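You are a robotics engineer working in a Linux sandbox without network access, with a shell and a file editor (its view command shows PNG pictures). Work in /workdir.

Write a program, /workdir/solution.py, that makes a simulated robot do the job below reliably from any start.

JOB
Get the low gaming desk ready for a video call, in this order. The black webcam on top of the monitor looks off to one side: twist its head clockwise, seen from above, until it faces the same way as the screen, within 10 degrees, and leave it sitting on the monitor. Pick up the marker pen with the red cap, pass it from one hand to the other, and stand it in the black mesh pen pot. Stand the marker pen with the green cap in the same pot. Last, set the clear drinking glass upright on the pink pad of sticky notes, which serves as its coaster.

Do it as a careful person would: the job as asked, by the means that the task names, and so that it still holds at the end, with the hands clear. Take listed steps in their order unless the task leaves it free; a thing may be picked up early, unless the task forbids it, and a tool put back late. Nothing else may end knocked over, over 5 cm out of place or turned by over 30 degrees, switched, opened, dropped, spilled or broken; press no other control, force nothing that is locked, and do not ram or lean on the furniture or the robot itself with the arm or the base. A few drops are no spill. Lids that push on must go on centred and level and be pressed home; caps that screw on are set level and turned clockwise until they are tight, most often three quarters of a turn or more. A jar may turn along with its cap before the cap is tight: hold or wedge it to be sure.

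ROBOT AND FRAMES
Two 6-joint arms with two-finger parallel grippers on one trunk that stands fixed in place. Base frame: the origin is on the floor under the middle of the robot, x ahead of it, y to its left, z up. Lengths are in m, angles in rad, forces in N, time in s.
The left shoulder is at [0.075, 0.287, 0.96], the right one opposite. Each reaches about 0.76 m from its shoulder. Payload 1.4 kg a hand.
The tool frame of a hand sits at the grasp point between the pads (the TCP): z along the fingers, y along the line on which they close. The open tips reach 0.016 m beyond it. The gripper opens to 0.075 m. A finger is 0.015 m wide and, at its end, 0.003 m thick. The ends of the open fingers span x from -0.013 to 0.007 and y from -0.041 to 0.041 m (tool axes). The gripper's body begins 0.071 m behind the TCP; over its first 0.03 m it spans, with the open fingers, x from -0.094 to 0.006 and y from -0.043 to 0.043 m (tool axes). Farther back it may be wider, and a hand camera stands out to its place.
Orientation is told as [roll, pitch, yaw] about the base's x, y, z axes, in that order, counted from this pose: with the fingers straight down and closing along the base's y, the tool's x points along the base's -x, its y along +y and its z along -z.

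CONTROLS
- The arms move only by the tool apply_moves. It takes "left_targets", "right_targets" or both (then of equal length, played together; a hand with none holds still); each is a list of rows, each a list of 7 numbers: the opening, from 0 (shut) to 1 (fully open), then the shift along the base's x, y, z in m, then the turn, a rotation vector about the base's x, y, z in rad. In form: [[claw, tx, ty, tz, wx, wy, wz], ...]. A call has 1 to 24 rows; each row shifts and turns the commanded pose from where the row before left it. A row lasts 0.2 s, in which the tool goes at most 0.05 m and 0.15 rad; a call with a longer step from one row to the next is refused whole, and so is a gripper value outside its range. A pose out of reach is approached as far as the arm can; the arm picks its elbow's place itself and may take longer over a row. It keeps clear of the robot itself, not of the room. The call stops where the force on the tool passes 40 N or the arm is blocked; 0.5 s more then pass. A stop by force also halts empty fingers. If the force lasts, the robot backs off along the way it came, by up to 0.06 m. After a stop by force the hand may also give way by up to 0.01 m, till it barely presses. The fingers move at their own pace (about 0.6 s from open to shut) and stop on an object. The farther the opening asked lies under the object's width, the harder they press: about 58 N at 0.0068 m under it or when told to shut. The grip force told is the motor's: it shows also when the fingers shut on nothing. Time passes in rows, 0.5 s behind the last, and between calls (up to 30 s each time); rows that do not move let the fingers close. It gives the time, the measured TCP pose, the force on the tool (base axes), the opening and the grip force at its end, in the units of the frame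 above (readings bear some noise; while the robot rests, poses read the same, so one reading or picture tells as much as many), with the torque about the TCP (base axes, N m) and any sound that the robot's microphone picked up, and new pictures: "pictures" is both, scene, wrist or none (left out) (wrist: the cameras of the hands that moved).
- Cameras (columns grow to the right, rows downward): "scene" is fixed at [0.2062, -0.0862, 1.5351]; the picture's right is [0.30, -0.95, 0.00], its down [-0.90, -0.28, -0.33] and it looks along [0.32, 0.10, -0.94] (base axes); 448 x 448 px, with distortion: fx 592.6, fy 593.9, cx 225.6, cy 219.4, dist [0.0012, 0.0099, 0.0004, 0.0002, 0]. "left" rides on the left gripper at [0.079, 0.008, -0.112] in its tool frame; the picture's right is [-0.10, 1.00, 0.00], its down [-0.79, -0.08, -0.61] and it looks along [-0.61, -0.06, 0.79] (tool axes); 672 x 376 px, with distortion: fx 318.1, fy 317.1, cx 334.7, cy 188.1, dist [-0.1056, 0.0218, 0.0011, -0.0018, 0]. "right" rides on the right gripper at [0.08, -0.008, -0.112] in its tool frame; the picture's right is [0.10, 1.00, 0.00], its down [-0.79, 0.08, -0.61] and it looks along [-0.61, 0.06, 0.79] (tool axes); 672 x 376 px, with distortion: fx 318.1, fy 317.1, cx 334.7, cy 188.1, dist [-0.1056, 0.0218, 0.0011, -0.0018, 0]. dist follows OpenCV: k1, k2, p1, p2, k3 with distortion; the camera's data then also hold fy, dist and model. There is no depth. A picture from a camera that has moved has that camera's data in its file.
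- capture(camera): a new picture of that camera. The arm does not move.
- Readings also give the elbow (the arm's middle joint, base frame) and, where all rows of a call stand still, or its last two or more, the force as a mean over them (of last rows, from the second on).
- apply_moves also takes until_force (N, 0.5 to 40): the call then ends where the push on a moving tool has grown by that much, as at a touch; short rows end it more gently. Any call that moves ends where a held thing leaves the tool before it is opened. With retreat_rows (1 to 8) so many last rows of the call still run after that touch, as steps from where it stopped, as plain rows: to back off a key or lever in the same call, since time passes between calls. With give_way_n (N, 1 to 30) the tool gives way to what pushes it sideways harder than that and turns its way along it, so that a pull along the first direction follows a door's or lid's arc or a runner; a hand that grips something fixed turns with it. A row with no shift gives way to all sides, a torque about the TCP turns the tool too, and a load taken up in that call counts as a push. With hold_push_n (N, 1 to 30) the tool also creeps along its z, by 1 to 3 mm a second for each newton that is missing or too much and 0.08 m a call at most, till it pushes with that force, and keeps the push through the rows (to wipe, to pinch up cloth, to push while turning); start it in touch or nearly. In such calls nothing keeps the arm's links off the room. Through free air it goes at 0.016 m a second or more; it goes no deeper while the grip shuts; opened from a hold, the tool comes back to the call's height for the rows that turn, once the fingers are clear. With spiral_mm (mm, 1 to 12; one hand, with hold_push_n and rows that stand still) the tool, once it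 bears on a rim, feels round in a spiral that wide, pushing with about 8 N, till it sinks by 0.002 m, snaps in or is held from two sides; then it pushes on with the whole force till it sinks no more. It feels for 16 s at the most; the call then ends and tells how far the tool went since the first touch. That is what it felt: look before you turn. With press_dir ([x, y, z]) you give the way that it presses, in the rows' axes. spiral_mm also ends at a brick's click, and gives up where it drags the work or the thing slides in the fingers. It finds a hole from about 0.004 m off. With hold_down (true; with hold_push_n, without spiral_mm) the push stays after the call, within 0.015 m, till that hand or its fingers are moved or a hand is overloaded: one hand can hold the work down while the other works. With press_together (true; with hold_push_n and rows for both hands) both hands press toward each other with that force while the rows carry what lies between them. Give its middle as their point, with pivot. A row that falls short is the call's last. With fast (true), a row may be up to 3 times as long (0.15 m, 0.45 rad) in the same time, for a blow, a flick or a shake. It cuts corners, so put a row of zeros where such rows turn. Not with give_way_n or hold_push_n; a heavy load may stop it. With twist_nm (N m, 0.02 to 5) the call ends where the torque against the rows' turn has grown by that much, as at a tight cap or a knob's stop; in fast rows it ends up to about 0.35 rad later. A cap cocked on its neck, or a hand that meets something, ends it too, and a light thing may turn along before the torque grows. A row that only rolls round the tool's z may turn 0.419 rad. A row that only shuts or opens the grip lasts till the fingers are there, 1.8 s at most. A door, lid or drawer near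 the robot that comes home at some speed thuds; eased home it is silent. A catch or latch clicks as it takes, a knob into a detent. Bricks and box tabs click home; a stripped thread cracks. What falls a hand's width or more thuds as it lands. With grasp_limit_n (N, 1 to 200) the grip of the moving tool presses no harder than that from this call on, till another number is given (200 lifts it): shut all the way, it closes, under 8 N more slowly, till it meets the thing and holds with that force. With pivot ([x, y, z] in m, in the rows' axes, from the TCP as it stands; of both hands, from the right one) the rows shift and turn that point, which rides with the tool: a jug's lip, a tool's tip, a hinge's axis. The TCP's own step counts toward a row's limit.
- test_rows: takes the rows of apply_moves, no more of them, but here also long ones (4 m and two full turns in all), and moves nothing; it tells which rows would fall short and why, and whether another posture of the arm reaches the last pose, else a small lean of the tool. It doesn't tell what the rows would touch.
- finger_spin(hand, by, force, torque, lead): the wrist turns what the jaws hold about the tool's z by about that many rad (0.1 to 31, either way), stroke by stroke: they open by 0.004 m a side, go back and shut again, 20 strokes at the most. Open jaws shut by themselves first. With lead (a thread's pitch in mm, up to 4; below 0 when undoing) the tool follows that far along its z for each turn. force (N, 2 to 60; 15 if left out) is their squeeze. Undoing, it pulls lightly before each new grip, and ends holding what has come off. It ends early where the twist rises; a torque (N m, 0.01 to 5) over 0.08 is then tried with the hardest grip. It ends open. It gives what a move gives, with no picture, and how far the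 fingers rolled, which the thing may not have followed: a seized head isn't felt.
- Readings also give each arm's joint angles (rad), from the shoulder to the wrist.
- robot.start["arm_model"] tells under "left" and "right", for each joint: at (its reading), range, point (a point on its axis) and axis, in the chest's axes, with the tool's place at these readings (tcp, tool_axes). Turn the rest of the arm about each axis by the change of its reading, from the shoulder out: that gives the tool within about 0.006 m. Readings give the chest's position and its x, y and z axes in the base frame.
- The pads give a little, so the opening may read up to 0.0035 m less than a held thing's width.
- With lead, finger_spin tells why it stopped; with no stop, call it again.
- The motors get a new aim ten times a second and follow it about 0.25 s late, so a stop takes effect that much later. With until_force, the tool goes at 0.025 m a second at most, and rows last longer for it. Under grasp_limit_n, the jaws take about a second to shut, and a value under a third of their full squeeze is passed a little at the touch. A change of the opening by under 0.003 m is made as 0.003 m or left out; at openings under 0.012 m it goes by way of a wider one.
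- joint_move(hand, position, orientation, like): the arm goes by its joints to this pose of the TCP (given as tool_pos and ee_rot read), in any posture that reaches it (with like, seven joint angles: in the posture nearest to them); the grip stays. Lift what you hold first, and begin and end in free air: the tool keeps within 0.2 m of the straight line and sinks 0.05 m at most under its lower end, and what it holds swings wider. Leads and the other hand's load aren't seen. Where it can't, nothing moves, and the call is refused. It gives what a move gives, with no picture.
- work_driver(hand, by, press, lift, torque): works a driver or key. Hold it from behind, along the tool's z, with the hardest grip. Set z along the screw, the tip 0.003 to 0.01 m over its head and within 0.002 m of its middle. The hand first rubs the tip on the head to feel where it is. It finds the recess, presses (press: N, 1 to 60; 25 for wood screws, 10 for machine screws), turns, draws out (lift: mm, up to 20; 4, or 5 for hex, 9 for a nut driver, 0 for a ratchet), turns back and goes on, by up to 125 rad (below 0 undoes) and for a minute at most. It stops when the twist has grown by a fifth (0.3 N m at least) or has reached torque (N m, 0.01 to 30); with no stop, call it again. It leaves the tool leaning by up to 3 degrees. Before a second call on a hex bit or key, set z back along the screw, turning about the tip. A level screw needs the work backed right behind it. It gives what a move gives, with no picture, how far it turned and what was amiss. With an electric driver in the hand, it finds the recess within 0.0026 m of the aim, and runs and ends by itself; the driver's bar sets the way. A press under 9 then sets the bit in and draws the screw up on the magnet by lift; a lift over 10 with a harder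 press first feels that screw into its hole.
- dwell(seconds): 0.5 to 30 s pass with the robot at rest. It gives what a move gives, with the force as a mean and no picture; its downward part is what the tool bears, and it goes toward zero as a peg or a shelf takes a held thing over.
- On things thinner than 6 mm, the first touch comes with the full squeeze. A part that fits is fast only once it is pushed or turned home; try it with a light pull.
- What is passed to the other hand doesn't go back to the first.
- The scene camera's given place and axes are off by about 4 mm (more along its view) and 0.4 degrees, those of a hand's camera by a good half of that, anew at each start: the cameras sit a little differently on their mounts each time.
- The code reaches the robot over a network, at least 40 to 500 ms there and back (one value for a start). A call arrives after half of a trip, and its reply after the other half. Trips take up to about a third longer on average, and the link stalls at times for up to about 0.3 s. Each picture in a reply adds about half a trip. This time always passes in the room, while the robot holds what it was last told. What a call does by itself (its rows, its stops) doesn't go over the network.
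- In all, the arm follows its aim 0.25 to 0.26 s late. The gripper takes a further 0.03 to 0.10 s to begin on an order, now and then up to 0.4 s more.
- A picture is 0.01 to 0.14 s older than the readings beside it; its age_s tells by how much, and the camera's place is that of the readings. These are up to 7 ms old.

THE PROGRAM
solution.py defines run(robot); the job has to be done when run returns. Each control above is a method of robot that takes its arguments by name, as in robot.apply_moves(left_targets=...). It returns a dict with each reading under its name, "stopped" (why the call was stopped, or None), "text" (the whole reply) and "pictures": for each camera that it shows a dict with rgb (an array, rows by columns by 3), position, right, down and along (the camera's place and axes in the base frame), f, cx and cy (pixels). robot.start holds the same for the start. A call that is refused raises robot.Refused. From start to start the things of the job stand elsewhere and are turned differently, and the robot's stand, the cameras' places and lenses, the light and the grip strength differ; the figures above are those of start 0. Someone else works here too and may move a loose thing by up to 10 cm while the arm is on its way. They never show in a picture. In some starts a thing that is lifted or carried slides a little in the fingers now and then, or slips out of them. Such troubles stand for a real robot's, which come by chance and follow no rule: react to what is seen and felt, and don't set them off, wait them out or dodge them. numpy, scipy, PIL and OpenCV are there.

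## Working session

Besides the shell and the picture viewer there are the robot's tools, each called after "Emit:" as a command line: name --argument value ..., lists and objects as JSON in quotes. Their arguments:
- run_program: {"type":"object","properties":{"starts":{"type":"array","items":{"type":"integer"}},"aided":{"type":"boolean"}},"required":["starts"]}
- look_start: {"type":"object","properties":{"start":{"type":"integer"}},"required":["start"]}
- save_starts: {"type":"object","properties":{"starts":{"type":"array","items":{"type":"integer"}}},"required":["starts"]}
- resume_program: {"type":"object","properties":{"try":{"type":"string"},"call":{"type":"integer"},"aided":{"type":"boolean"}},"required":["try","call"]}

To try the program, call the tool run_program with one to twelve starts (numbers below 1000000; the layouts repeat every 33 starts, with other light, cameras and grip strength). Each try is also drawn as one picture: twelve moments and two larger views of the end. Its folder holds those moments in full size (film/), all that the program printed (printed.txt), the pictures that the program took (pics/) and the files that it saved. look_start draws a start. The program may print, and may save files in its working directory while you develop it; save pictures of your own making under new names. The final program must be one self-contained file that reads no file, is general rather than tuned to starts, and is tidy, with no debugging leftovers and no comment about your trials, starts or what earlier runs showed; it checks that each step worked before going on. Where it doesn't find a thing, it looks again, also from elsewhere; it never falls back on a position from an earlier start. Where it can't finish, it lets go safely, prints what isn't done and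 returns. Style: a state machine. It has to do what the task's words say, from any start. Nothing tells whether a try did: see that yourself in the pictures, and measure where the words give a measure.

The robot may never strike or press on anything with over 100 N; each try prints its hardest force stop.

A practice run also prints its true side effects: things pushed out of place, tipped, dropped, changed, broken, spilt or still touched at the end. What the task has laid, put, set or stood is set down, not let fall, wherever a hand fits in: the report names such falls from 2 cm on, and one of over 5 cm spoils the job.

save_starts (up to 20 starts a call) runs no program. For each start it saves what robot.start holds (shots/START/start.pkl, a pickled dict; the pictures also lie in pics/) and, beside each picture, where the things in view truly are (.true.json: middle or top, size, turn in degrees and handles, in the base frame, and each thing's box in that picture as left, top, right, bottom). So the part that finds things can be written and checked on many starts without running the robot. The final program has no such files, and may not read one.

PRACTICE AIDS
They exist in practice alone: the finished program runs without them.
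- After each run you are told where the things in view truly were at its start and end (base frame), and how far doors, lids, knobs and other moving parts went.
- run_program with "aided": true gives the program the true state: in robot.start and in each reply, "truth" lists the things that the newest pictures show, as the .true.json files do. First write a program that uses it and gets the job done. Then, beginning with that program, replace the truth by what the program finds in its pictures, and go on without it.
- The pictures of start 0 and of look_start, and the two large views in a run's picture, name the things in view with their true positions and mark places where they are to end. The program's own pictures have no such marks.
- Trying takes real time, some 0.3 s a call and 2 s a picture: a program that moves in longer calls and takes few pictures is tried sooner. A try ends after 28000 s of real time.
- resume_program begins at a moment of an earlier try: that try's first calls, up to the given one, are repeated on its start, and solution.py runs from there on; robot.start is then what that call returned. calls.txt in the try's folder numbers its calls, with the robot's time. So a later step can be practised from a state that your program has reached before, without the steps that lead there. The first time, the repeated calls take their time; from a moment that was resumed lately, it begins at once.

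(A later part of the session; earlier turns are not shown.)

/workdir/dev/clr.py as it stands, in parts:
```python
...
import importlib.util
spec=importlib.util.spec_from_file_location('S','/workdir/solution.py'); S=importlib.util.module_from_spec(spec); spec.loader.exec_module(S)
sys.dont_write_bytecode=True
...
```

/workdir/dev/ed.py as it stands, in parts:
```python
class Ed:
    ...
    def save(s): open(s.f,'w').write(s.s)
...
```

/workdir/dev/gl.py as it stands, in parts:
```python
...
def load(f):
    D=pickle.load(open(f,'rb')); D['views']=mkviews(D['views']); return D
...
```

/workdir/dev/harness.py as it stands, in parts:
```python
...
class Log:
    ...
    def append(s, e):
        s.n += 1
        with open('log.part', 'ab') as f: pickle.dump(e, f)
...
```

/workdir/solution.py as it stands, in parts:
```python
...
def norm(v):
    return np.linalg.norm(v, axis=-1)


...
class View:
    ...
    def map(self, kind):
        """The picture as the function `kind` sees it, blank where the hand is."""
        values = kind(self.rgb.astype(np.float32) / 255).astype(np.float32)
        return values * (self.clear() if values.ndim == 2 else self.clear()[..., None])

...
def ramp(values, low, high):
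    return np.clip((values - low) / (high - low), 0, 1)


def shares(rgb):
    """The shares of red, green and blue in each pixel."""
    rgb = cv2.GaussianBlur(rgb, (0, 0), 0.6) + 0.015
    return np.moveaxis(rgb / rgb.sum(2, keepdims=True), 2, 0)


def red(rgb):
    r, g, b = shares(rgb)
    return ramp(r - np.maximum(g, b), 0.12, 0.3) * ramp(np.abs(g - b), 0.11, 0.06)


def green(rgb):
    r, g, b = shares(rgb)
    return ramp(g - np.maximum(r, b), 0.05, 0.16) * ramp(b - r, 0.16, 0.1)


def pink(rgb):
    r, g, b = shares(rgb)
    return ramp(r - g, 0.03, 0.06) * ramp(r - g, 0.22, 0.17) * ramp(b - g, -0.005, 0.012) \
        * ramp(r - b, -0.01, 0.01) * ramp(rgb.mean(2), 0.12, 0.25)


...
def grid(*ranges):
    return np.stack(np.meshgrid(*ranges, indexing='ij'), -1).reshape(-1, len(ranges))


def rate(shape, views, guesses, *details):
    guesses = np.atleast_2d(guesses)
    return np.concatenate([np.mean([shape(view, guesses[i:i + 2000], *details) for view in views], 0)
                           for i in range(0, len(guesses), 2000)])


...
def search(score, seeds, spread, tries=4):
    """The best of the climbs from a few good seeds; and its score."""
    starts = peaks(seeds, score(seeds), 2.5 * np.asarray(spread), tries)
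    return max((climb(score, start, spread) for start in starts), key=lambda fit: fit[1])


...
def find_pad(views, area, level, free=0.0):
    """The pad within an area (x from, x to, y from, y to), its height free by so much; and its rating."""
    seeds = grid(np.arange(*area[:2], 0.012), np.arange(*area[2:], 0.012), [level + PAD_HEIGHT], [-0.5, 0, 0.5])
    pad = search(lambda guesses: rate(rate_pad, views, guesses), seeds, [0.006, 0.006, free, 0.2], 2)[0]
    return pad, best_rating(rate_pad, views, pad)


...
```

View /workdir/dev/m1.png

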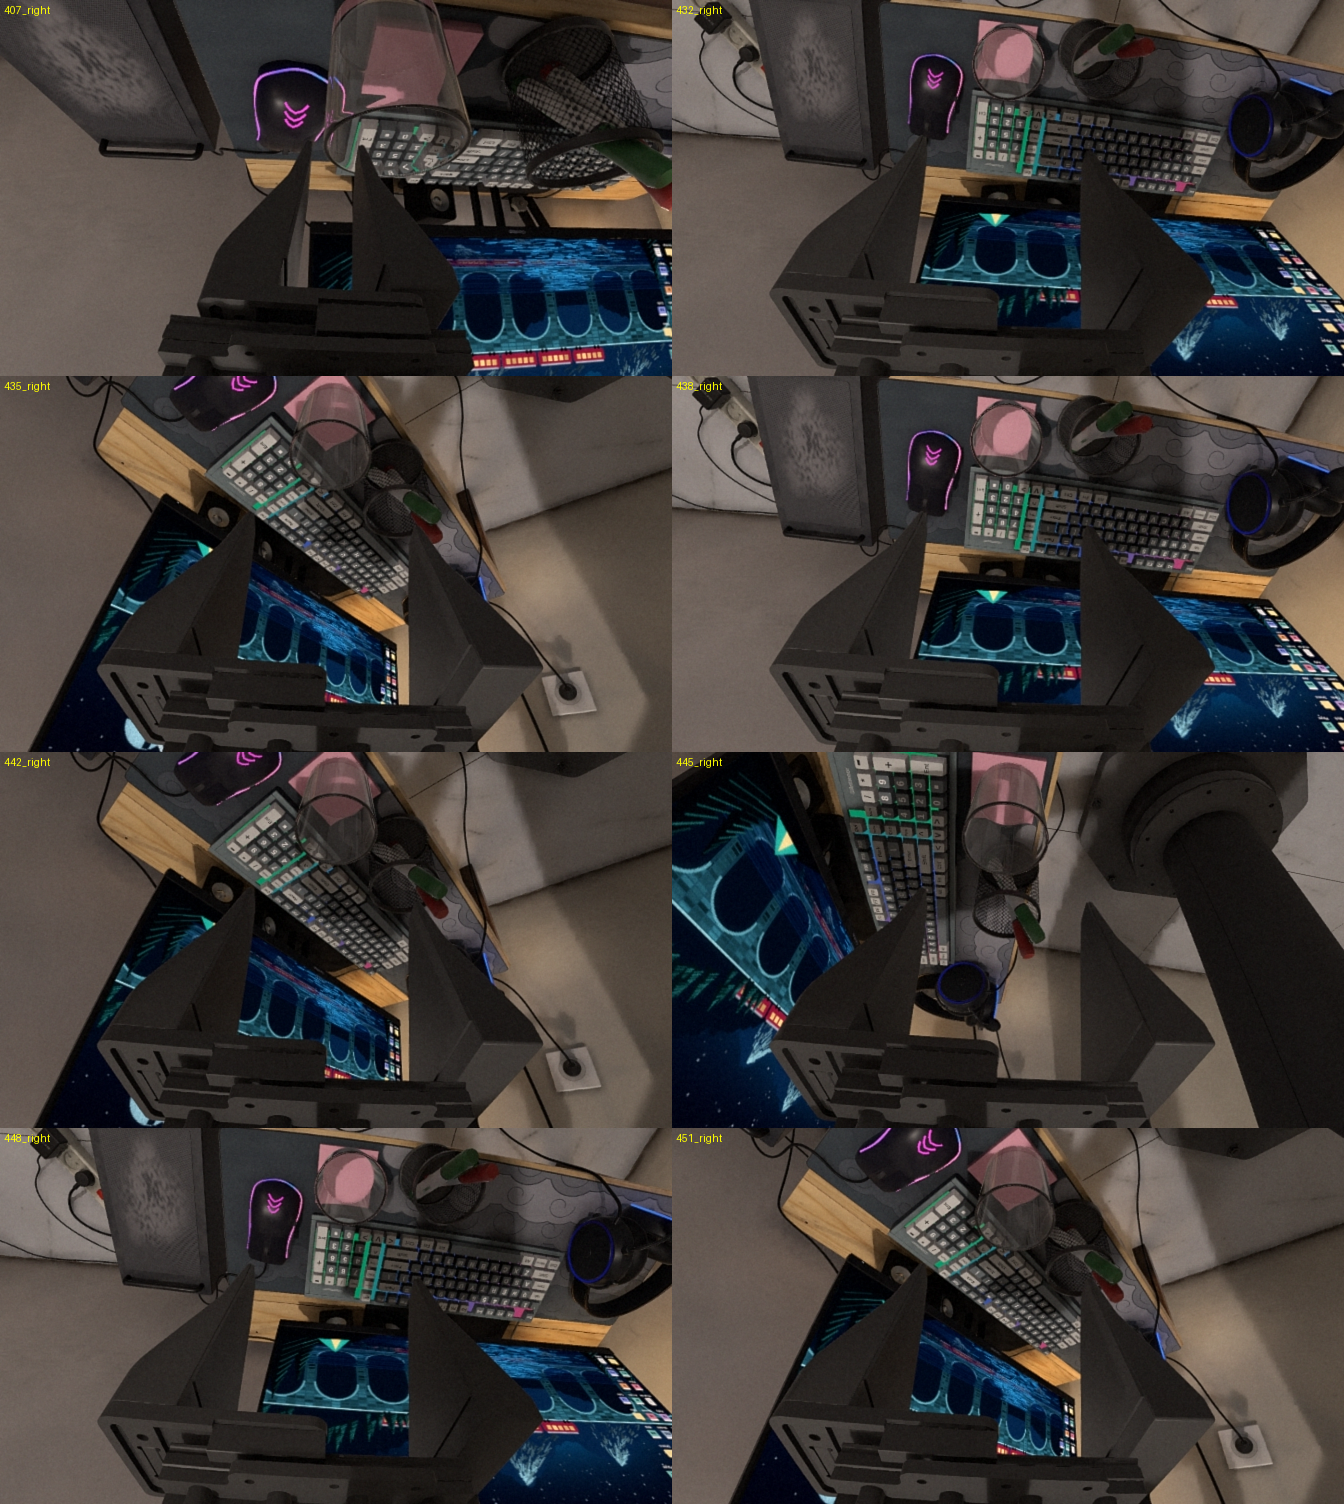

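```bash
cd /workdir; cat dev/x9.py; cat dev/rp.py | head -40; python3 - <<'E'
import pickle,numpy as np
L=pickle.load(open('runs/023_start40/log.pkl','rb'))
for i,(tag,name,kw,r) in enumerate(L):
    if r.get('stopped'):
        for j in range(i-5,i+2):
            t,n,k,rr=L[j]
            if n=='apply_moves':
                print(j,n,len(k.get('right_targets') or k.get('left_targets')),{a:b for a,b in k.items() if 'targets' not in a},rr['clock'],rr['right_tool_pos'],rr['right_width'],rr['right_gripper_force'],rr['right_wrist_force'],rr['stopped'])
        print(r['text'][:1500])
E
for s in 80030 80031 80036; do echo; echo $s; awk '{printf "%s:%s:%s ", $1, $2, substr($4,1,1)}' runs/043_start$s/calls.txt | grep -o '.*' | tr ' ' '\n' | grep -v ':t$' | tail -n +140 | head -130 | tr '\n' ' '; done
```

```text
# resumed after a slip: survey again, find the potted pens, then go on with the glass
STEPS[1:4] = [('red', 'check_pen', red), ('green', 'check_pen', green)]
"""replays a logged run with that run's own program; HOOK(job, index, name) is called after each call"""
import sys,pickle,numpy as np
def rerun(d,hook,upto=10**9):
    L=pickle.load(open(f'/workdir/runs/{d}/log.pkl','rb'))
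    src=open(f'/workdir/runs/{d}/solution.py').read().split('# ================================================================ development harness')[0]
    G={'note':lambda *a:None}; exec(compile(src,'sol','exec'),G); G['Job'].mark=lambda *a,**k:None
    G['LOG']=type('L',(),{'n':0}); G['MISSES']=[]
    class Done(Exception): pass
    class R:
        class Refused(Exception): pass
        def __init__(s): s.i=0; s.start=L[0][3]
        def __getattr__(s,name):
            def call(**kw):
                hook(G,J[0],s.i)
                s.i+=1
                while L[s.i][0]: s.i+=1
                if s.i>upto: raise Done
                assert L[s.i][1]==name,(s.i,L[s.i][1],name); return L[s.i][3]
            return call
    J=[]; init=G['Job'].__init__
    def init2(self,robot): J.append(self); init(self,robot)
    G['Job'].__init__=init2
    try: G['run'](R())
    except Done: pass
    return G,J[0]
336 apply_moves 3 {'grasp_limit_n': 40} 435.9 [0.3399, 0.0487, 0.4093] 0.0048 51.1 [1.3, -0.1, -0.7] None
338 apply_moves 3 {} 437.2 [0.3422, 0.0498, 0.4122] 0.0048 50.7 [1.6, 1.6, -8.4] None
339 apply_moves 7 {} 439.1 [0.3429, 0.0522, 0.431] 0.0048 50.6 [1.8, 0.2, -7.3] None
341 apply_moves 21 {} 441.6 [0.3517, 0.0618, 0.4987] 0.0 29.0 [-0.5, -0.4, 0.2] stopped in row 6 (right hand): the held thing left the tool; the commanded pose is now the measured one
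clock: 441.6
left_tool_pos: [0.3705, 0.2869, 0.6658]
left_ee_rot: [0.0, -0.428, -0.515]
left_wrist_force: [0.5, 0.1, 0.5]
left_wrist_torque: [-0.04, -0.03, 0.02]
left_width: 0.0747
left_gripper_force: 0.0
left_joint angles: [-0.005, 0.766, 0.0, 2.396, -0.398, 1.363, -0.48]
left_elbow: [0.2629, 0.3007, 1.15]
right_tool_pos: [0.3517, 0.0618, 0.4987]
right_ee_rot: [-0.026, -0.656, 1.117]
right_wrist_force: [-0.5, -0.4, 0.2]
right_wrist_torque: [-0.04, 0.01, -0.03]
right_width: 0.0
right_gripper_force: 29.0
right_joint angles: [0.866, 1.576, 0.0, 1.522, -0.602, 1.443, -0.199]
right_elbow: [0.244, -0.0838, 0.9579]
right joints allow a turn about the tool's z of: [2.269, -1.92]
chest position: [0.0001, -0.0, 0.9601]
chest axes: [[1.0, 0.0, 0.0], [0.0, 1.0, 0.0], [0.0, 0.0, 1.0]]
heard: click, click
stopped in row 6 (right hand): the held thing left the tool; the commanded pose is now the measured one

80030
151:304.6:a 152:304.8:c 153:305.9:c 155:310.1:a 156:311.4:a 157:312.6:a 158:314.3:a 159:315.9:a 160:317.4:a 161:318.6:a 162:320.1:a 163:323.8:a 165:325.2:a 166:325.3:c 168:328.0:a 169:328.1:c 170:333.0:a 172:337.6:a 173:337.8:c 175:341.8:a 176:341.9:c 177:346.4:a 179:348.9:a 180:349.1:c 182:353.1:a 183:353.2:c 184:356.5:a 292:384.7:a 293:387.0:a 294:387.1:c 295:389.7:a 296:391.2:a 297:392.6:a 298:394.1:a 299:395.5:a 300:397.0:a 301:398.5:a 302:400.3:a 303:401.6:a 304:403.6:a 305:405.3:a 306:406.6:a 307:407.8:a 308:409.1:a 309:410.5:a 310:412.0:a 311:413.4:a 312:414.9:a 313:416.3:a 314:417.7:a 315:420.6:a 317:423.4:a 318:423.5:c 320:427.7:a 321:427.8:c 322:432.5:a 324:435.1:a 325:435.3:c 327:439.4:a 328:439.5:c 329:442.9:a 332:447.0:a 333:449.0:a 334:449.2:c 335:451.7:a 336:453.2:a 337:454.6:a 338:456.1:a 339:457.6:a 340:459.1:a 341:460.6:a 342:462.4:a 343:463.7:a 344:465.7:a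 345:467.8:a 346:469.2:a 347:473.1:a 349:475.9:a 350:476.0:c 352:480.2:a 353:480.3:c 354:484.9:a 356:487.5:a 357:487.6:c 359:491.8:a 360:491.9:c 361:495.3:a 364:499.4:a 365:501.7:a 366:501.8:c 367:504.4:a 368:505.8:a 369:507.2:a 370:508.7:a 371:510.2:a 372:511.7:a 373:513.1:a 374:515.5:a 375:516.8:a 376:518.9:a 377:523.6:a 378:528.2:a 379:529.5:a 380:531.0:a 381:532.2:a 382:533.7:a 383:535.2:a 384:536.4:a 385:537.8:a 386:540.7:a 388:543.5:a 389:543.6:c 391:547.9:a 392:548.0:c 394:553.3:a 395:553.5:c 397:557.7:a 398:557.9:c 400:562.7:a 401:562.9:c 403:566.9:a 404:567.0:c 405:572.5:a 406:575.8:a  
80031
152:340.4:a 153:341.9:a 154:343.7:a 155:345.6:a 156:347.2:a 157:349.1:a 158:350.7:a 159:354.6:a 161:356.4:a 162:356.7:c 164:359.7:a 165:360.0:c 166:364.8:a 168:369.8:a 169:370.1:c 171:374.7:a 172:375.0:c 173:379.6:a 175:382.6:a 176:383.0:c 178:387.5:a 179:387.8:c 180:391.1:a 292:446.1:a 293:448.6:a 294:448.9:c 295:451.9:a 296:453.6:a 297:455.2:a 298:456.9:a 299:458.5:a 300:460.2:a 301:461.8:a 302:463.9:a 303:465.3:a 304:467.6:a 305:469.4:a 306:470.9:a 307:472.5:a 308:474.2:a 309:475.8:a 310:477.5:a 311:478.9:a 312:481.0:a 313:484.0:a 315:487.2:a 316:487.6:c 318:492.2:a 319:492.5:c 320:497.3:a 322:500.3:a 323:500.6:c 325:505.2:a 326:505.5:c 327:508.8:a 330:513.5:a 331:516.0:a 332:516.3:c 333:519.1:a 334:520.8:a 335:522.4:a 336:524.0:a 337:525.7:a 338:527.3:a 339:529.0:a 340:531.0:a 341:532.5:a 342:534.7:a 343:539.8:a 344:541.7:a 345:543.4:a 346:546.0:a 348:549.2:a 349:549.6:c 351:554.2:a 352:554.6:c 353:559.5:a 355:562.5:a 356:562.8:c 358:567.4:a 359:567.8:c 360:571.3:a 363:574.7:a 364:577.1:a 365:577.4:c 366:580.5:a 367:582.1:a 368:583.8:a 369:585.5:a 370:587.1:a 371:588.8:a 372:590.5:a 373:591.9:a 374:593.4:a 375:595.4:a 376:597.0:a 377:599.3:a 378:601.4:a 379:602.8:a 380:604.5:a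 381:606.1:a 382:607.8:a 383:609.4:a 384:610.9:a 385:612.5:a 386:615.6:a 388:618.6:a 389:618.9:c 391:623.6:a 392:623.9:c 394:629.6:a 395:630.0:c 397:634.6:a 398:635.0:c 400:639.6:a 401:640.0:c 403:646.6:a 404:646.9:c 406:651.9:a 407:652.2:c 409:657.0:a 410:657.3:c 411:662.4:a 413:665.5:a 414:665.8:c 416:670.9:a 417:671.2:c 419:675.9:a 420:676.3:c 421:681.5:a 
80036
151:337.3:a 152:341.3:a 153:341.7:c 154:343.1:c 156:348.1:a 157:349.5:a 158:351.0:a 159:352.8:a 160:354.7:a 161:356.5:a 162:358.1:a 163:359.6:a 164:363.5:a 166:365.2:a 167:365.6:c 169:369.4:a 170:369.8:c 171:374.6:a 173:379.6:a 174:379.9:c 176:384.5:a 177:384.9:c 178:390.0:a 180:393.0:a 181:393.3:c 183:397.9:a 184:398.3:c 187:403.7:a 188:406.1:a 189:406.4:c 190:409.3:a 191:411.0:a 192:412.6:a 193:414.3:a 194:416.0:a 195:417.6:a 196:419.2:a 197:420.7:a 198:422.1:a 199:424.5:a 200:425.9:a 201:428.2:a 202:430.3:a 203:431.9:a 204:436.0:a 206:439.4:a 207:439.7:c 209:444.4:a 210:444.7:c 211:450.0:a 213:453.0:a 214:453.3:c 216:458.0:a 217:458.4:c 220:464.2:a 221:466.5:a 222:466.8:c 223:469.7:a 224:471.2:a 225:472.6:a 226:474.3:a 227:475.9:a 228:477.6:a 229:479.3:a 230:480.9:a 231:482.6:a 232:485.4:a 233:487.1:a 234:489.3:a 235:494.6:a 236:499.7:a 237:501.1:a 238:502.5:a 239:504.2:a 240:505.6:a 241:507.2:a 242:508.9:a 243:510.4:a 244:512.9:a 245:515.9:a 247:519.1:a 248:519.4:c 250:524.0:a 251:524.4:c 253:530.1:a 254:530.5:c 256:535.1:a 257:535.5:c 259:540.7:a 260:541.1:c 262:545.7:a 263:546.0:c 264:551.0:a 265:554.5:a  
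```

```bash
cd /workdir/dev; diff <(cat src_032/d_job.py) <(cat src/d_job.py) | grep -n 'grip(\|pace' ; ./build.sh dbg.py x9.py; grep -n "^34[2-6] " ../runs/043_start80031/calls.txt
```

```text
55:<     def glass_grip(self, hand, rim, yaw, tilt, depth):
57:>     def glass_grip(self, hand, glass, yaw, tilt, depth):
71:<         rooms = np.array([min(gap(hand_balls(*backed(self.glass_grip(hand, rim, *way), back), GLASS_OPENING), things)
74:>         poses = [self.glass_grip(hand, glass, *way) for way in ways]
79:<                 if rooms[index] > 0.002 and hand.reaches(*self.glass_grip(hand, rim, *ways[index]), 0.012))
342:342 534.7 s apply_moves
343:343 539.8 s apply_moves
344:344 541.7 s apply_moves
345:345 543.4 s apply_moves
346:346 546.0 s apply_moves
```

Emit:
resume_program --try "043_start80031" --call 344 --aided true

```text
start 80031: the program ran to its end; ended at 1108 s after 323 calls; force stops 0; side effects: tumbler was dropped, not set down; picture: runs/044_start80031/film.png
truly, at the start (base frame, m): webcam head middle [0.613, 0.096, 0.739], turned to 40.0 degrees (shut -60.0, open 60.0); marker pen middle [0.393, 0.09, 0.409], turned -90.0 degrees; pen pot middle [0.388, -0.033, 0.357], turned 3.0 degrees; marker pen middle [0.417, 0.09, 0.409], turned -90.0 degrees; tumbler middle [0.405, 0.09, 0.354], turned -90.0 degrees; sticky notes middle [0.405, -0.145, 0.313], turned -90.0 degrees; webcam middle [0.619, 0.096, 0.695], turned -90.0 degrees; extension lead plug middle [0.359, 0.536, 0.76], turned -6.0 degrees
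truly, at the end (base frame, m): webcam head middle [0.612, 0.094, 0.739], turned to -0.4 degrees (shut -60.0, open 60.0); marker pen middle [0.377, -0.019, 0.378], turned 151.0 degrees; pen pot middle [0.388, -0.033, 0.357], turned 3.0 degrees; marker pen middle [0.382, -0.037, 0.374], turned 165.0 degrees; tumbler middle [0.402, -0.145, 0.364], turned 43.0 degrees; sticky notes middle [0.405, -0.145, 0.313], turned -90.0 degrees; lamp plug middle [0.309, 0.54, 0.5], turned -6.0 degrees; headset middle [0.457, 0.303, 0.37], turned -90.0 degrees; webcam middle [0.619, 0.094, 0.695], turned -91.0 degrees; headset volume wheel middle [0.404, 0.224, 0.336], turned to 120.0 degrees (shut 0.0, open 240.0); lamp cord middle [0.379, 0.464, 0.359]; menu mouse button middle [0.508, -0.263, 0.334], slid to -0.0 (shut 0.0, open 0.001); mouse middle [0.479, -0.242, 0.329], turned -99.0 degrees; scroll wheel middle [0.514, -0.247, 0.334], turned to -0.0 degrees (shut 0.0, open 360.0); main mouse button middle [0.514, -0.231, 0.334], slid to -0.0 (shut 0.0, open 0.001); control key middle [0.484, 0.191, 0.332], slid to -0.0 (shut 0.0, open 0.004)
truly, parts that move: webcam head turns from -60 (shut) to 60 (open) degrees: 40 at the start, -0.4 to 40 on the way, -0.4 at the end; monitor screen turns from -4 (shut) to 15 (open) degrees: -0 at the start, -0.2 to -0 on the way, -0.2 at the end; decimal key slides from 0 (shut) to 4 (open) mm: -0 at the start, -0 to -0 on the way, -0 at the end; keypad zero key slides from 0 (shut) to 4 (open) mm: -0 at the start, -0 to -0 on the way, -0 at the end; keypad enter key slides from 0 (shut) to 4 (open) mm: -0 at the start, -0 to -0 on the way, -0 at the end; forward arrow key slides from 0 (shut) to 4 (open) mm: -0 at the start, -0 to -0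 on the way, -0 at the end; keypad three key slides from 0 (shut) to 4 (open) mm: -0 at the start, -0 to -0 on the way, -0 at the end; down arrow key slides from 0 (shut) to 4 (open) mm: -0 at the start, -0 to -0 on the way, -0 at the end
find_glass: the pad was not found
find_glass: the pad was not found
find_glass: the pad was not found
find_glass: the pad was not found
find_glass: the pad was not found
find_glass: the pad was not found
Not done: set the glass on the pad; leave both pens standing in the pot; take the hands clear
```

```bash
cd /workdir; head -50 runs/044_start80031/notes.txt | cut -c1-230; python3 - <<'E'
import pickle
L=pickle.load(open('runs/044_start80031/log.pkl','rb'))
print(L[0][3]['text'][:1300])
for t in L[0][3].get('truth') or []:
    if t['name'] in('tumbler',): print(t)
E
```

```text
== survey call 1
survey [577.5 -29.1 495.5] [ 381.6 -152.1  317.8] 0.45 [366.4 -38.7 405.9] 0.51 [ 349.7 -179.1  399.9] [355.7 -25.8 380. ] [360.4 -44.6 375.6]
== check_pen call 36
check [366.3 -38.1 405.9] 0.53 [ 355.3  -21.4  382.4 -251.8  159.6  954.5] 0.63 1.0
checked r [324.6 -42.  574.6] w 74.5 g 0.0 mar[377,-19,378] y151 t75 mar[382,-37,374] y165 t62
== check_pen call 43
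check [366.  -38.  405.9] 0.52 [ 358.1  -43.1  375.7 -497.   148.2  855. ] 0.53 1.0
checked r [326.6 -38.2 574.3] w 74.5 g 0.1 mar[377,-19,378] y151 t75 mar[382,-37,374] y165 t62
== find_glass call 50
seek glass [ 348.6 -182.3  409.9] [] 0.63
seek pad [ 381.2 -151.   317.9] [-0.5] 0.58
gfound r [ 328.9 -201.3  584.3] w 74.5 g 0.1 pen[388,-33,357] y3 t0 tum[372,-176,364] y39 t0 sti[405,-145,313] y-90 t0
== pick_glass call 64
plan right [ 0. 30.  7.] [ 381.2 -151.   409.9] 0.0
near [ 348.2 -182.1  409.9] 0.54
gat r [ 344.1 -218.2  403.5] w 19.7 g 0.1 miss [ 0.1  0.2 -0.5  0.  -0.  -0. ] pen[388,-33,357] y3 t0 tum[372,-176,364] y39 t0 sti[405,-145,313] y-90 t0
ggrip r [ 341.7 -219.8  401.3] w 5.5 g 36.0 miss [ 2.5  1.8  1.7  0.3 -0.4 -0.2] pen[388,-33,357] y3 t0 tum[367,-176,365] y47 t3 sti[405,-145,313] y-90 t0
gup r [ 347.  -216.8  424. ] w 5.5 g 36.3 miss [-2.8 -1.3 -1.  -0.2  0.6 -0. ] pen[388,-33,357] y3 t0 tum[372,-174,387] y47 t4 sti[405,-145,313] y-90 t0
== set_glass call 83
ghover r [ 382.8 -186.5  425.1] w 5.5 g 35.9 miss [-5.7 -0.5 -2.2  0.1  0.8  0.1] pen[388,-33,357] y3 t0 tum[407,-144,388] y47 t4 sti[405,-145,313] y-90 t0
gdown r [ 377.2 -188.5  403.2] w 5.5 g 36.5 miss [ 0.   1.5 -0.2 -0.   0.1  0.1] pen[388,-33,357] y3 t0 tum[402,-144,367] y47 t3 sti[405,-145,313] y-90 t0
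grest r [ 375.5 -187.1  401.3] w 5.5 g 36.7 miss [ 1.7  0.1  1.9  0.3 -0.4 -0.1] pen[388,-33,357] y3 t0 tum[401,-144,366] y47 t3 sti[405,-145,313] y-90 t0
gout r [ 363.1 -191.1  498.5] w 16.5 g 0.1 pen[388,-33,357] y3 t0 tum[402,-145,364] y43 t0 sti[405,-145,313] y-90 t0
== find_glass call 96
seek glass [ 379.1 -150.1  409.9] [] 0.6
seek pad [ 379.9 -151.2  317.9] [-1.1] 0.47
seek pad [ 380.4 -150.8  317.9] [-0.8] 0.46
seek pad [ 380.7 -150.8  317.9] [-1.1] 0.46
seek pad [ 380.6 -150.9  317.9] [-1.2] 0.47
seek pad [ 380.5 -151.2  317.9] [-1.4] 0.48
seek pad [ 380.5 -151.1  317.9] [-1.6] 0.36
seek pad [ 380.4 -151.3  317.9] [-1.9] 0.22
seek pad [ 478.1 -212.4  317.9] [-41.3] 0.09
TROUBLE the pad was not found
trouble l [382.5 162.2 566. ] w 75.1 g 0.1 mar[377,-19,378] y151 t75 mar[382,-37,374] y165 t62
trouble r [ 352.  -290.5  660.8] w 74.8 g 0.0 mar[377,-19,378] y151 t75 mar[382,-37,374] y165 t62
trouble l [382.5 162.2 566. ] w 75.1 g 0.1 mar[377,-19,378] y151 t75 mar[382,-37,374] y165 t62
== recover call 133
== find_glass call 134
seek glass [ 380.2 -149.7  409.9] [] 0.61
seek pad [ 380.9 -151.1  317.9] [-0.8] 0.45
seek pad [ 381.1 -150.7  317.9] [-1.4] 0.46
seek pad [ 381.3 -150.5  317.9] [-1.4] 0.47
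seek pad [ 381.2 -150.6  317.9] [-1.5] 0.48
seek pad [ 381.  -150.8  317.9] [-1.4] 0.48
seek pad [ 381.4 -150.7  317.9] [-2.1] 0.37
seek pad [ 381.1 -150.9  317.9] [-2.3] 0.24
seek pad [ 457.4 -227.2  317.9] [32.1] 0.1
TROUBLE the pad was not found
trouble l [383.1 161.9 566. ] w 75.1 g 0.0 mar[377,-19,378] y151 t75 mar[382,-37,374] y165 t62
clock: 541.7
left_tool_pos: [0.3622, 0.2926, 0.664]
left_ee_rot: [0.033, -0.379, -0.532]
left_wrist_force: [1.2, -0.9, -2.1]
left_wrist_torque: [0.01, -0.01, 0.02]
left_width: 0.0751
left_gripper_force: 0.1
left_joint angles: [0.007, 0.764, 0.0, 2.402, -0.372, 1.412, -0.49]
left_elbow: [0.263, 0.2989, 1.1508]
right_tool_pos: [0.4048, -0.1298, 0.5618]
right_ee_rot: [0.141, -0.71, 0.002]
right_wrist_force: [-1.2, -0.4, -2.2]
right_wrist_torque: [0.04, 0.05, 0.04]
right_width: 0.0
right_gripper_force: 46.0
right_joint angles: [0.496, 1.328, 0.0, 2.119, -1.005, 1.752, 0.374]
right_elbow: [0.3029, -0.1691, 1.0239]
right joints allow a turn about the tool's z of: [1.745, -2.443]
chest position: [0.0002, -0.0, 0.9599]
chest axes: [[1.0, 0.0, 0.0], [0.0, 1.0, 0.0], [0.0, 0.0, 1.0]]
stopped in row 7 (right hand): the held thing left the tool; the commanded pose is now the measured one
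{'name': 'tumbler', 'centre': [0.409, -0.16, 0.375], 'size': [0.08, 0.078, 0.092], 'yaw': -27.0, 'tilt': 27, 'foot_top_z': [0.309, 0.441]}
```

```bash
cd /workdir/dev; ./build.sh; cat > pk.py <<'E'
import importlib.util,sys,glob,numpy as np,cv2
sys.dont_write_bytecode=True
spec=importlib.util.spec_from_file_location('S','/workdir/solution.py'); S=importlib.util.module_from_spec(spec); spec.loader.exec_module(S)
from PIL import Image
rows=[]
for n in ('362_right','432_right','435_right'):
    im=np.array(Image.open(f'/workdir/runs/043_start80031/pics/{n}.png').convert('RGB'))
    rgb=im.astype(np.float32)/255
    p=S.pink(rgb); r,g,b=S.shares(rgb)
    parts=[im]+[np.repeat((np.clip(m,0,1)*255).astype(np.uint8)[...,None],3,2) for m in (p,S.ramp(r-g,0.22,0.17),S.ramp(b-g,-0.005,0.012),S.ramp(rgb.mean(2),0.12,0.25))]
    rows.append(np.hstack([cv2.resize(q[0:130,265:405],None,fx=2,fy=2,interpolation=cv2.INTER_NEAREST) for q in parts]))
Image.fromarray(np.vstack(rows)).save('m1.png')
E
python3 -B pk.py; sed -n '/^class View/,/^# ------/p' src/a_core.py | head -70; grep -h "seek pad" ../runs/0[234]*/notes.txt | awk '{print $NF}' | sort -n | head -40 | tr '\n' ' '
```

```text
class View:
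    """A picture of a hand camera, with the place from which it was truly taken."""

    def __init__(self, arm, reply):
        picture = reply['pictures'][arm.name]
        self.arm, self.rgb = arm, picture['rgb']
        self.angles, self.width = arm.joints(reply), reply[arm.name + '_width']
        self.lens = np.array([[picture['f'], 0, picture['cx']], [0, picture['fy'], picture['cy']], [0, 0, 1]])
        self.distortion = np.array(picture['dist'], float)
        tcp, tool = arm.chain(self.angles)[:2]
        axes = Rotation.from_matrix(np.array([picture[key] for key in ('right', 'down', 'along')]).T).as_matrix()
        self.seat, self.seat_axes = tool.T @ (np.array(picture['position']) - tcp), tool.T @ axes
        self.slack = np.zeros(6)
        self.update()

    def update(self):
        self.tcp, self.tool = self.arm.true_pose(self.angles, self.slack)
        self.place = self.tcp + self.tool @ (self.seat + self.arm.mount)
        self.axes = self.tool @ self.seat_axes

    def project(self, points):
        """Pixels of points in the base frame; far outside the picture where they cannot show."""
        c = (points - self.place) @ self.axes
        ahead = (np.abs(c[..., 0]) < 1.6 * c[..., 2]) & (np.abs(c[..., 1]) < 1.6 * c[..., 2])
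        depth = np.where(ahead, c[..., 2], 1.0)
        x, y = c[..., 0] / depth, c[..., 1] / depth
        k1, k2, p1, p2 = self.distortion[:4]
        r = x * x + y * y
        radial = 1 + r * (k1 + k2 * r)
        u = self.lens[0, 0] * (x * radial + 2 * p1 * x * y + p2 * (r + 2 * x * x)) + self.lens[0, 2]
        v = self.lens[1, 1] * (y * radial + 2 * p2 * x * y + p1 * (r + 2 * y * y)) + self.lens[1, 2]
        return np.where(ahead[..., None], np.stack([u, v], -1), -999.0)

    def rays(self, pixels):
        """Unit directions of pixels, in the camera's axes."""
        flat = cv2.undistortPointsIter(np.asarray(pixels, float).reshape(-1, 1, 2), self.lens, self.distortion,
                                       None, None, (cv2.TERM_CRITERIA_COUNT, 20, 0))[:, 0]
        return unit(np.c_[flat, np.ones(len(flat))])

    @lru_cache(maxsize=6)
    def clear(self):
        """1 where the picture shows the room, 0 where it shows the hand itself."""
        clear = np.ones(self.rgb.shape[:2], np.float32)
        clear[int(self.lens[1, 2]) + 90:] = 0
        outline = np.array([[0.009, -0.001, 0.018], [0.009, 0.005, 0.018], [-0.011, -0.001, 0.018],
                            [0.009, 0.039, -0.062], [-0.045, -0.001, -0.05], [0.009, 0.027, -0.03]])
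        for side in (-1, 1):
            corners = (outline + [0, self.width / 2, 0]) * [1, side, 1]
            pixels = np.round(self.project(self.tcp + corners @ self.tool.T)).astype(np.int32)
            cv2.fillConvexPoly(clear, cv2.convexHull(pixels), 0)
        return clear

    @lru_cache(maxsize=18)
    def map(self, kind):
        """The picture as the function `kind` sees it, blank where the hand is."""
        values = kind(self.rgb.astype(np.float32) / 255).astype(np.float32)
        return values * (self.clear() if values.ndim == 2 else self.clear()[..., None])

    def sample(self, image, pixels):
        grid = pixels.reshape(-1, pixels.shape[-2], 2).astype(np.float32)
        values = np.concatenate([cv2.remap(image, grid[i:i + 30000], None, cv2.INTER_LINEAR)
                                 for i in range(0, len(grid), 30000)])
        return values.reshape(pixels.shape[:-1] + image.shape[2:])


def camera_mount(view):
    """How far a camera sits from its told place on the hand, from the open fingers before a plain wall."""
    grey = cv2.GaussianBlur(view.rgb.mean(2).astype(np.float32), (0, 0), 0.7)
    true_tips = np.array([[0.0058, side * (view.width / 2 + 0.0002), TIP_REACH] for side in (-1, 1)])
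    seen_tips = []
0.09 0.09 0.1 0.1 0.1 0.1 0.21 0.22 0.23 0.23 0.23 0.24 0.35 0.35 0.36 0.36 0.36 0.36 0.37 0.37 0.41 0.41 0.43 0.43 0.44 0.45 0.45 0.46 0.46 0.46 0.46 0.46 0.46 0.46 0.46 0.46 0.47 0.47 0.47 0.47 
```

View /workdir/dev/m1.png

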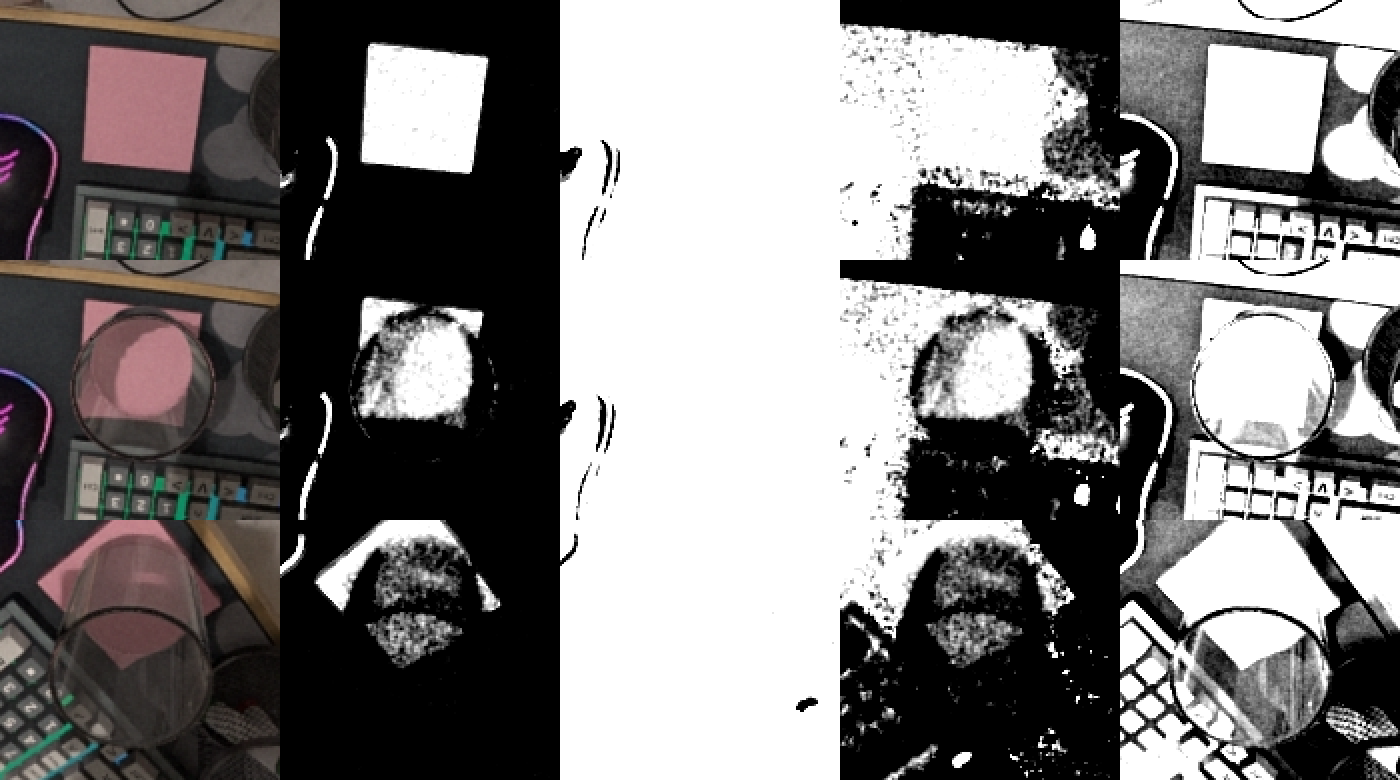

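```bash
cd /workdir/dev; cat > pk2.py <<'E'
import importlib.util,sys,glob,re,numpy as np,cv2,pickle
sys.dont_write_bytecode=True
spec=importlib.util.spec_from_file_location('S','/workdir/solution.py'); S=importlib.util.module_from_spec(spec); spec.loader.exec_module(S)
from PIL import Image
seen={};out=[]
for d in sorted(glob.glob('/workdir/runs/*_start*')):
    s=int(d.split('start')[1])
    for cam in('right','left'):
        if (s,cam) in seen: continue
        fs=[f for f in sorted(glob.glob(d+f'/pics/*_{cam}.png')) if 0<int(f.split('/')[-1].split('_')[0])<45][:9]
        best=None
        for f in fs:
            rgb=np.array(Image.open(f).convert('RGB')).astype(np.float32)/255
            r,g,b=S.shares(rgb)
            m=((r+b)/2-g>0.025)&(r-g<0.24)&(r-b>-0.02)&(rgb.mean(2)>0.15)
            m=cv2.erode(m.astype(np.uint8),np.ones((11,11),np.uint8))
            n,lab,st,_=cv2.connectedComponentsWithStats(m)
            if n>1:
                k=1+np.argmax(st[1:,4])
                if 300<st[k,4]<9000 and (best is None or st[k,4]>best[0]):
                    mk=lab==k
                    best=(st[k,4],f,[np.median(x[mk]) for x in (r-g,b-g,(r+b)/2-g,r-b,rgb.mean(2))])
        if best: seen[s,cam]=best
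A=np.array([v[2] for v in seen.values()])
np.set_printoptions(precision=3,suppress=True,linewidth=160)
print(len(A),'r-g b-g mag r-b mean'); print(np.percentile(A,[0,2,10,50,90,98,100],axis=0))
K=list(seen)
for c in (1,2,3):
    print(c,[(K[i],A[i].round(3).tolist()) for i in np.argsort(A[:,c])[:3]])
print([(K[i],A[i].round(3).tolist()) for i in np.argsort(-A[:,0])[:3]])
pickle.dump(seen,open('pk2.pkl','wb'))
E
time python3 -B pk2.py
```

```text
246 r-g b-g mag r-b mean
[[ 0.031 -0.095  0.032 -0.     0.23 ]
 [ 0.069  0.014  0.054  0.017  0.285]
 [ 0.082  0.021  0.06   0.033  0.348]
 [ 0.097  0.035  0.067  0.061  0.631]
 [ 0.123  0.05   0.075  0.097  0.767]
 [ 0.14   0.058  0.08   0.122  0.836]
 [ 0.176  0.06   0.085  0.266  0.899]]
1 [((45, 'left'), [0.16099999845027924, -0.0949999988079071, 0.032999999821186066, 0.25600001215934753, 0.2460000067949295]), ((47, 'left'), [0.17599999904632568, -0.09000000357627869, 0.0430000014603138, 0.26600000262260437, 0.23000000417232513]), ((400, 'left'), [0.16300000250339508, -0.09000000357627869, 0.03700000047683716, 0.2529999911785126, 0.24699999392032623])]
2 [((70008, 'left'), [0.03099999949336052, 0.03099999949336052, 0.03200000151991844, -0.0, 0.40799999237060547]), ((45, 'left'), [0.16099999845027924, -0.0949999988079071, 0.032999999821186066, 0.25600001215934753, 0.2460000067949295]), ((400, 'left'), [0.16300000250339508, -0.09000000357627869, 0.03700000047683716, 0.2529999911785126, 0.24699999392032623])]
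3 [((70008, 'left'), [0.03099999949336052, 0.03099999949336052, 0.03200000151991844, -0.0, 0.40799999237060547]), ((70016, 'left'), [0.06700000166893005, 0.05900000035762787, 0.06300000101327896, 0.00800000037997961, 0.6880000233650208]), ((80038, 'right'), [0.06400000303983688, 0.052000001072883606, 0.057999998331069946, 0.012000000104308128, 0.8080000281333923])]
[((47, 'left'), [0.17599999904632568, -0.09000000357627869, 0.0430000014603138, 0.26600000262260437, 0.23000000417232513]), ((400, 'left'), [0.16300000250339508, -0.09000000357627869, 0.03700000047683716, 0.2529999911785126, 0.24699999392032623]), ((45, 'left'), [0.16099999845027924, -0.0949999988079071, 0.032999999821186066, 0.25600001215934753, 0.2460000067949295])]
real	0m35.349s
user	0m31.851s
sys	0m0.675s
```

```bash
cd /workdir/dev; cat ../runs/043_start80031/pics/432_right.json | head -c 700; echo; nproc; cat > pk3.py <<'E'
import importlib.util,sys,glob,json,numpy as np,cv2,pickle
sys.dont_write_bytecode=True
spec=importlib.util.spec_from_file_location('S','/workdir/solution.py'); S=importlib.util.module_from_spec(spec); spec.loader.exec_module(S)
from PIL import Image
ramp,shares=S.ramp,S.shares
def old(rgb):
    r, g, b = shares(rgb)
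    return ramp(r - g, 0.03, 0.06) * ramp(r - g, 0.22, 0.17) * ramp(b - g, -0.005, 0.012) * ramp(r - b, -0.01, 0.01) * ramp(rgb.mean(2), 0.12, 0.25)
def new(rgb):
    r, g, b = shares(rgb)
    return ramp(r - g, 0.03, 0.06) * ramp(r - g, 0.22, 0.17) * ramp((r + b) / 2 - g, 0.015, 0.035) * ramp(b - g, -0.05, -0.02) * ramp(r - b, -0.03, -0.005) * ramp(rgb.mean(2), 0.12, 0.25)
class V(S.View):
    def __init__(s,f):
        p=json.load(open(f[:-4]+'.json')); s.rgb=np.array(Image.open(f).convert('RGB'))
        s.lens=np.array([[p['f'],0,p['cx']],[0,p['fy'],p['cy']],[0,0,1]]); s.distortion=np.array(p['dist'],float)
        s.place=np.array(p['position']); s.axes=np.array([p[k] for k in('right','down','along')]).T
    def clear(s): return np.ones(s.rgb.shape[:2],np.float32)
def job(d):
    fs=[f for f in sorted(glob.glob(d+'/pics/*_right.png'),key=lambda f:int(f.split('/')[-1].split('_')[0]))]
    k=-4 if '043' in d and '80031' not in d else -2
    res=[]
    for f in (fs[5],fs[k],fs[k+1]):
        v=V(f); row=[]
        for kind in(old,new):
            S.pink=kind
            pad,r=S.find_pad([v],(0.22,0.47,-0.36,0.25),0.308,0.01)
            seeds=S.grid(np.arange(0.22,0.5,0.012),np.arange(-0.4,0.3,0.012),[0.318],[-0.5,0,0.5]); seeds=seeds[S.norm(seeds[:,:2]-pad[:2])>0.09]
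            false=S.search(lambda g:S.rate(S.rate_pad,[v],g),seeds,[0.003,0.003,0,0.2],1)
            row+=[r,false[1] if S.norm(false[0][:2]-pad[:2])>0.06 else 0,*pad[:2]]
        res.append(row)
    return d,res
if __name__=='__main__':
    ds=sorted(glob.glob('/workdir/runs/0[234][3595]_start*'))
    ds=[d for d in ds if d.split('/')[-1][:3] in('025','029','033','035','043')]
    R=dict(map(job,ds)); A=np.array(list(R.values())); np.set_printoptions(precision=2,suppress=True,linewidth=150)
    print(len(A))
    for i,n in enumerate(('bare','covered a','covered b')):
        for j,m in((0,'old'),(4,'new')):
            print(n,m,'rating',np.percentile(A[:,i,j],[0,5,25,50,100]),'false',np.percentile(A[:,i,j+1],[50,95,100]))
        print('  shift mm',np.percentile(1000*S.norm(A[:,i,2:4]-A[:,i,6:8]),[50,90,100]))
    print(np.array(R['/workdir/runs/043_start80031']))
E
time python3 -B pk3.py
```

```text
{"position": [0.315, -0.1496, 0.7619], "right": [-0.0956, 0.995, 0.028], "down": [0.8012, 0.0603, 0.5953], "along": [0.5907, 0.0793, -0.803], "f": 318.1, "cx": 334.7, "cy": 188.1, "fy": 317.1, "dist": [-0.1056, 0.0218, 0.0011, -0.0018, 0], "model": "radial", "age_s": 0.032}
2
50
bare old rating [0.   0.01 0.03 0.04 0.44] false [0.03 0.07 0.1 ]
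bare new rating [0.01 0.02 0.04 0.06 0.44] false [0.03 0.09 0.15]
  shift mm [ 12.93 116.29 466.63]
covered a old rating [0.39 0.61 0.68 0.74 0.92] false [0.06 0.1  0.1 ]
covered a new rating [0.46 0.64 0.69 0.75 0.92] false [0.08 0.12 0.12]
  shift mm [0.27 0.94 1.4 ]
covered b old rating [0.   0.52 0.64 0.68 0.96] false [0.06 0.08 0.09]
covered b new rating [0.06 0.62 0.66 0.71 0.96] false [0.07 0.09 0.09]
  shift mm [  0.29   1.77 181.52]
[[ 0.42  0.1   0.41 -0.12  0.42  0.11  0.41 -0.12]
 [ 0.39  0.05  0.41 -0.14  0.73  0.07  0.41 -0.14]
 [ 0.39  0.04  0.42 -0.14  0.67  0.05  0.42 -0.14]]
real	0m50.065s
user	0m47.156s
sys	0m2.788s
```

```bash
cd /workdir/dev; sed -i 's/for f in (fs\[5\],fs\[k\],fs\[k+1\])/for f in (fs[4],fs[6],fs[7])/; s/(.bare.,.covered a.,.covered b.)/("s2","s4","s5")/' pk3.py; python3 -B pk3.py
for k in "seek pen" "seek glass" "^check" "^pot " "^survey"; do echo "$k: $(grep -h "$k" ../runs/0[1234]*/notes.txt | wc -l)"; done
grep -h "seek pen" ../runs/0[234]*/notes.txt | awk '{print $NF}' | sort -n | head -20 | tr '\n' ' '; echo
grep -h "^check" ../runs/0[234]*/notes.txt | awk '{print $NF}' | sort -n | head -20 | tr '\n' ' '; echo
cat > pk4.py <<'E'
import importlib.util,sys,glob,re,numpy as np,cv2,pickle
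sys.dont_write_bytecode=True
spec=importlib.util.spec_from_file_location('S','/workdir/solution.py'); S=importlib.util.module_from_spec(spec); spec.loader.exec_module(S)
from PIL import Image
seen={}
for d in sorted(glob.glob('/workdir/runs/*_start*'))[::-1]:
    s=int(d.split('start')[1])
    fs=[f for f in sorted(glob.glob(d+'/pics/*_left.png')) if 55<int(f.split('/')[-1].split('_')[0])<110]
    if s in seen or len(fs)<6: continue
    best={}
    for f in fs:
        rgb=np.array(Image.open(f).convert('RGB')).astype(np.float32)/255
        r,g,b=S.shares(rgb)
        for name,m,vals in(('r',(r-np.maximum(g,b)>0.13)&(abs(g-b)<0.11),(r-np.maximum(g,b),g-b,S.red(rgb))),('g',(g-np.maximum(r,b)>0.03)&(b-r<0.16),(g-np.maximum(r,b),b-r,S.green(rgb)))):
            m=cv2.erode((m&(rgb.mean(2)>0.08)).astype(np.uint8),np.ones((9,9),np.uint8)); m[200:]=0; m[:,:200]=0; m[:,470:]=0
            n,lab,st,_=cv2.connectedComponentsWithStats(m)
            if n>1:
                k=1+np.argmax(st[1:,4])
                if 150<st[k,4]<9000 and st[k,4]>best.get(name,[0])[0]: best[name]=[st[k,4]]+[float(np.median(x[lab==k])) for x in vals]
    if len(best)==2: seen[s]=best['r'][1:]+best['g'][1:]
A=np.array(list(seen.values())); np.set_printoptions(precision=3,suppress=True,linewidth=160)
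print(len(A)); print(np.percentile(A,[0,2,10,50,90,98,100],axis=0))
E
python3 -B pk4.py
```

```text
50
s2 old rating [0.63 0.82 0.94 0.95 0.96] false [0.07 0.11 0.13]
s2 new rating [0.65 0.82 0.94 0.95 0.96] false [0.08 0.13 0.14]
  shift mm [0.13 0.45 1.73]
s4 old rating [0.08 0.13 0.48 0.81 0.95] false [0.07 0.18 0.29]
s4 new rating [0.08 0.13 0.47 0.81 0.95] false [0.09 0.11 0.29]
  shift mm [ 0.34 13.47 60.18]
s5 old rating [0.17 0.23 0.52 0.69 0.96] false [0.07 0.11 0.14]
s5 new rating [0.15 0.23 0.52 0.68 0.96] false [0.08 0.12 0.15]
  shift mm [ 0.3   1.11 19.4 ]
[[ 0.63  0.07  0.41 -0.14  0.65  0.07  0.41 -0.14]
 [ 0.72  0.04  0.42 -0.15  0.93  0.08  0.42 -0.15]
 [ 0.88  0.03  0.41 -0.14  0.94  0.05  0.41 -0.14]]
seek pen: 267
seek glass: 337
^check: 433
^pot : 202
^survey: 111
0.56 0.56 0.56 0.57 0.57 0.58 0.58 0.58 0.58 0.58 0.58 0.59 0.59 0.59 0.59 0.59 0.59 0.59 0.59 0.6 
0.0 0.0 0.0 t0 t0 t0 t0 t0 t0 t0 t0 t0 t0 t0 t0 t0 t0 t0 t0 t0 
121
[[ 0.232 -0.035  0.625  0.11  -0.021  0.549]
 [ 0.246 -0.022  0.699  0.115  0.009  0.595]
 [ 0.271 -0.015  0.839  0.124  0.029  0.669]
 [ 0.324  0.002  1.     0.141  0.047  0.829]
 [ 0.368  0.018  1.     0.156  0.068  0.961]
 [ 0.384  0.026  1.     0.171  0.08   1.   ]
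 [ 0.392  0.037  1.     0.18   0.085  1.   ]]
```

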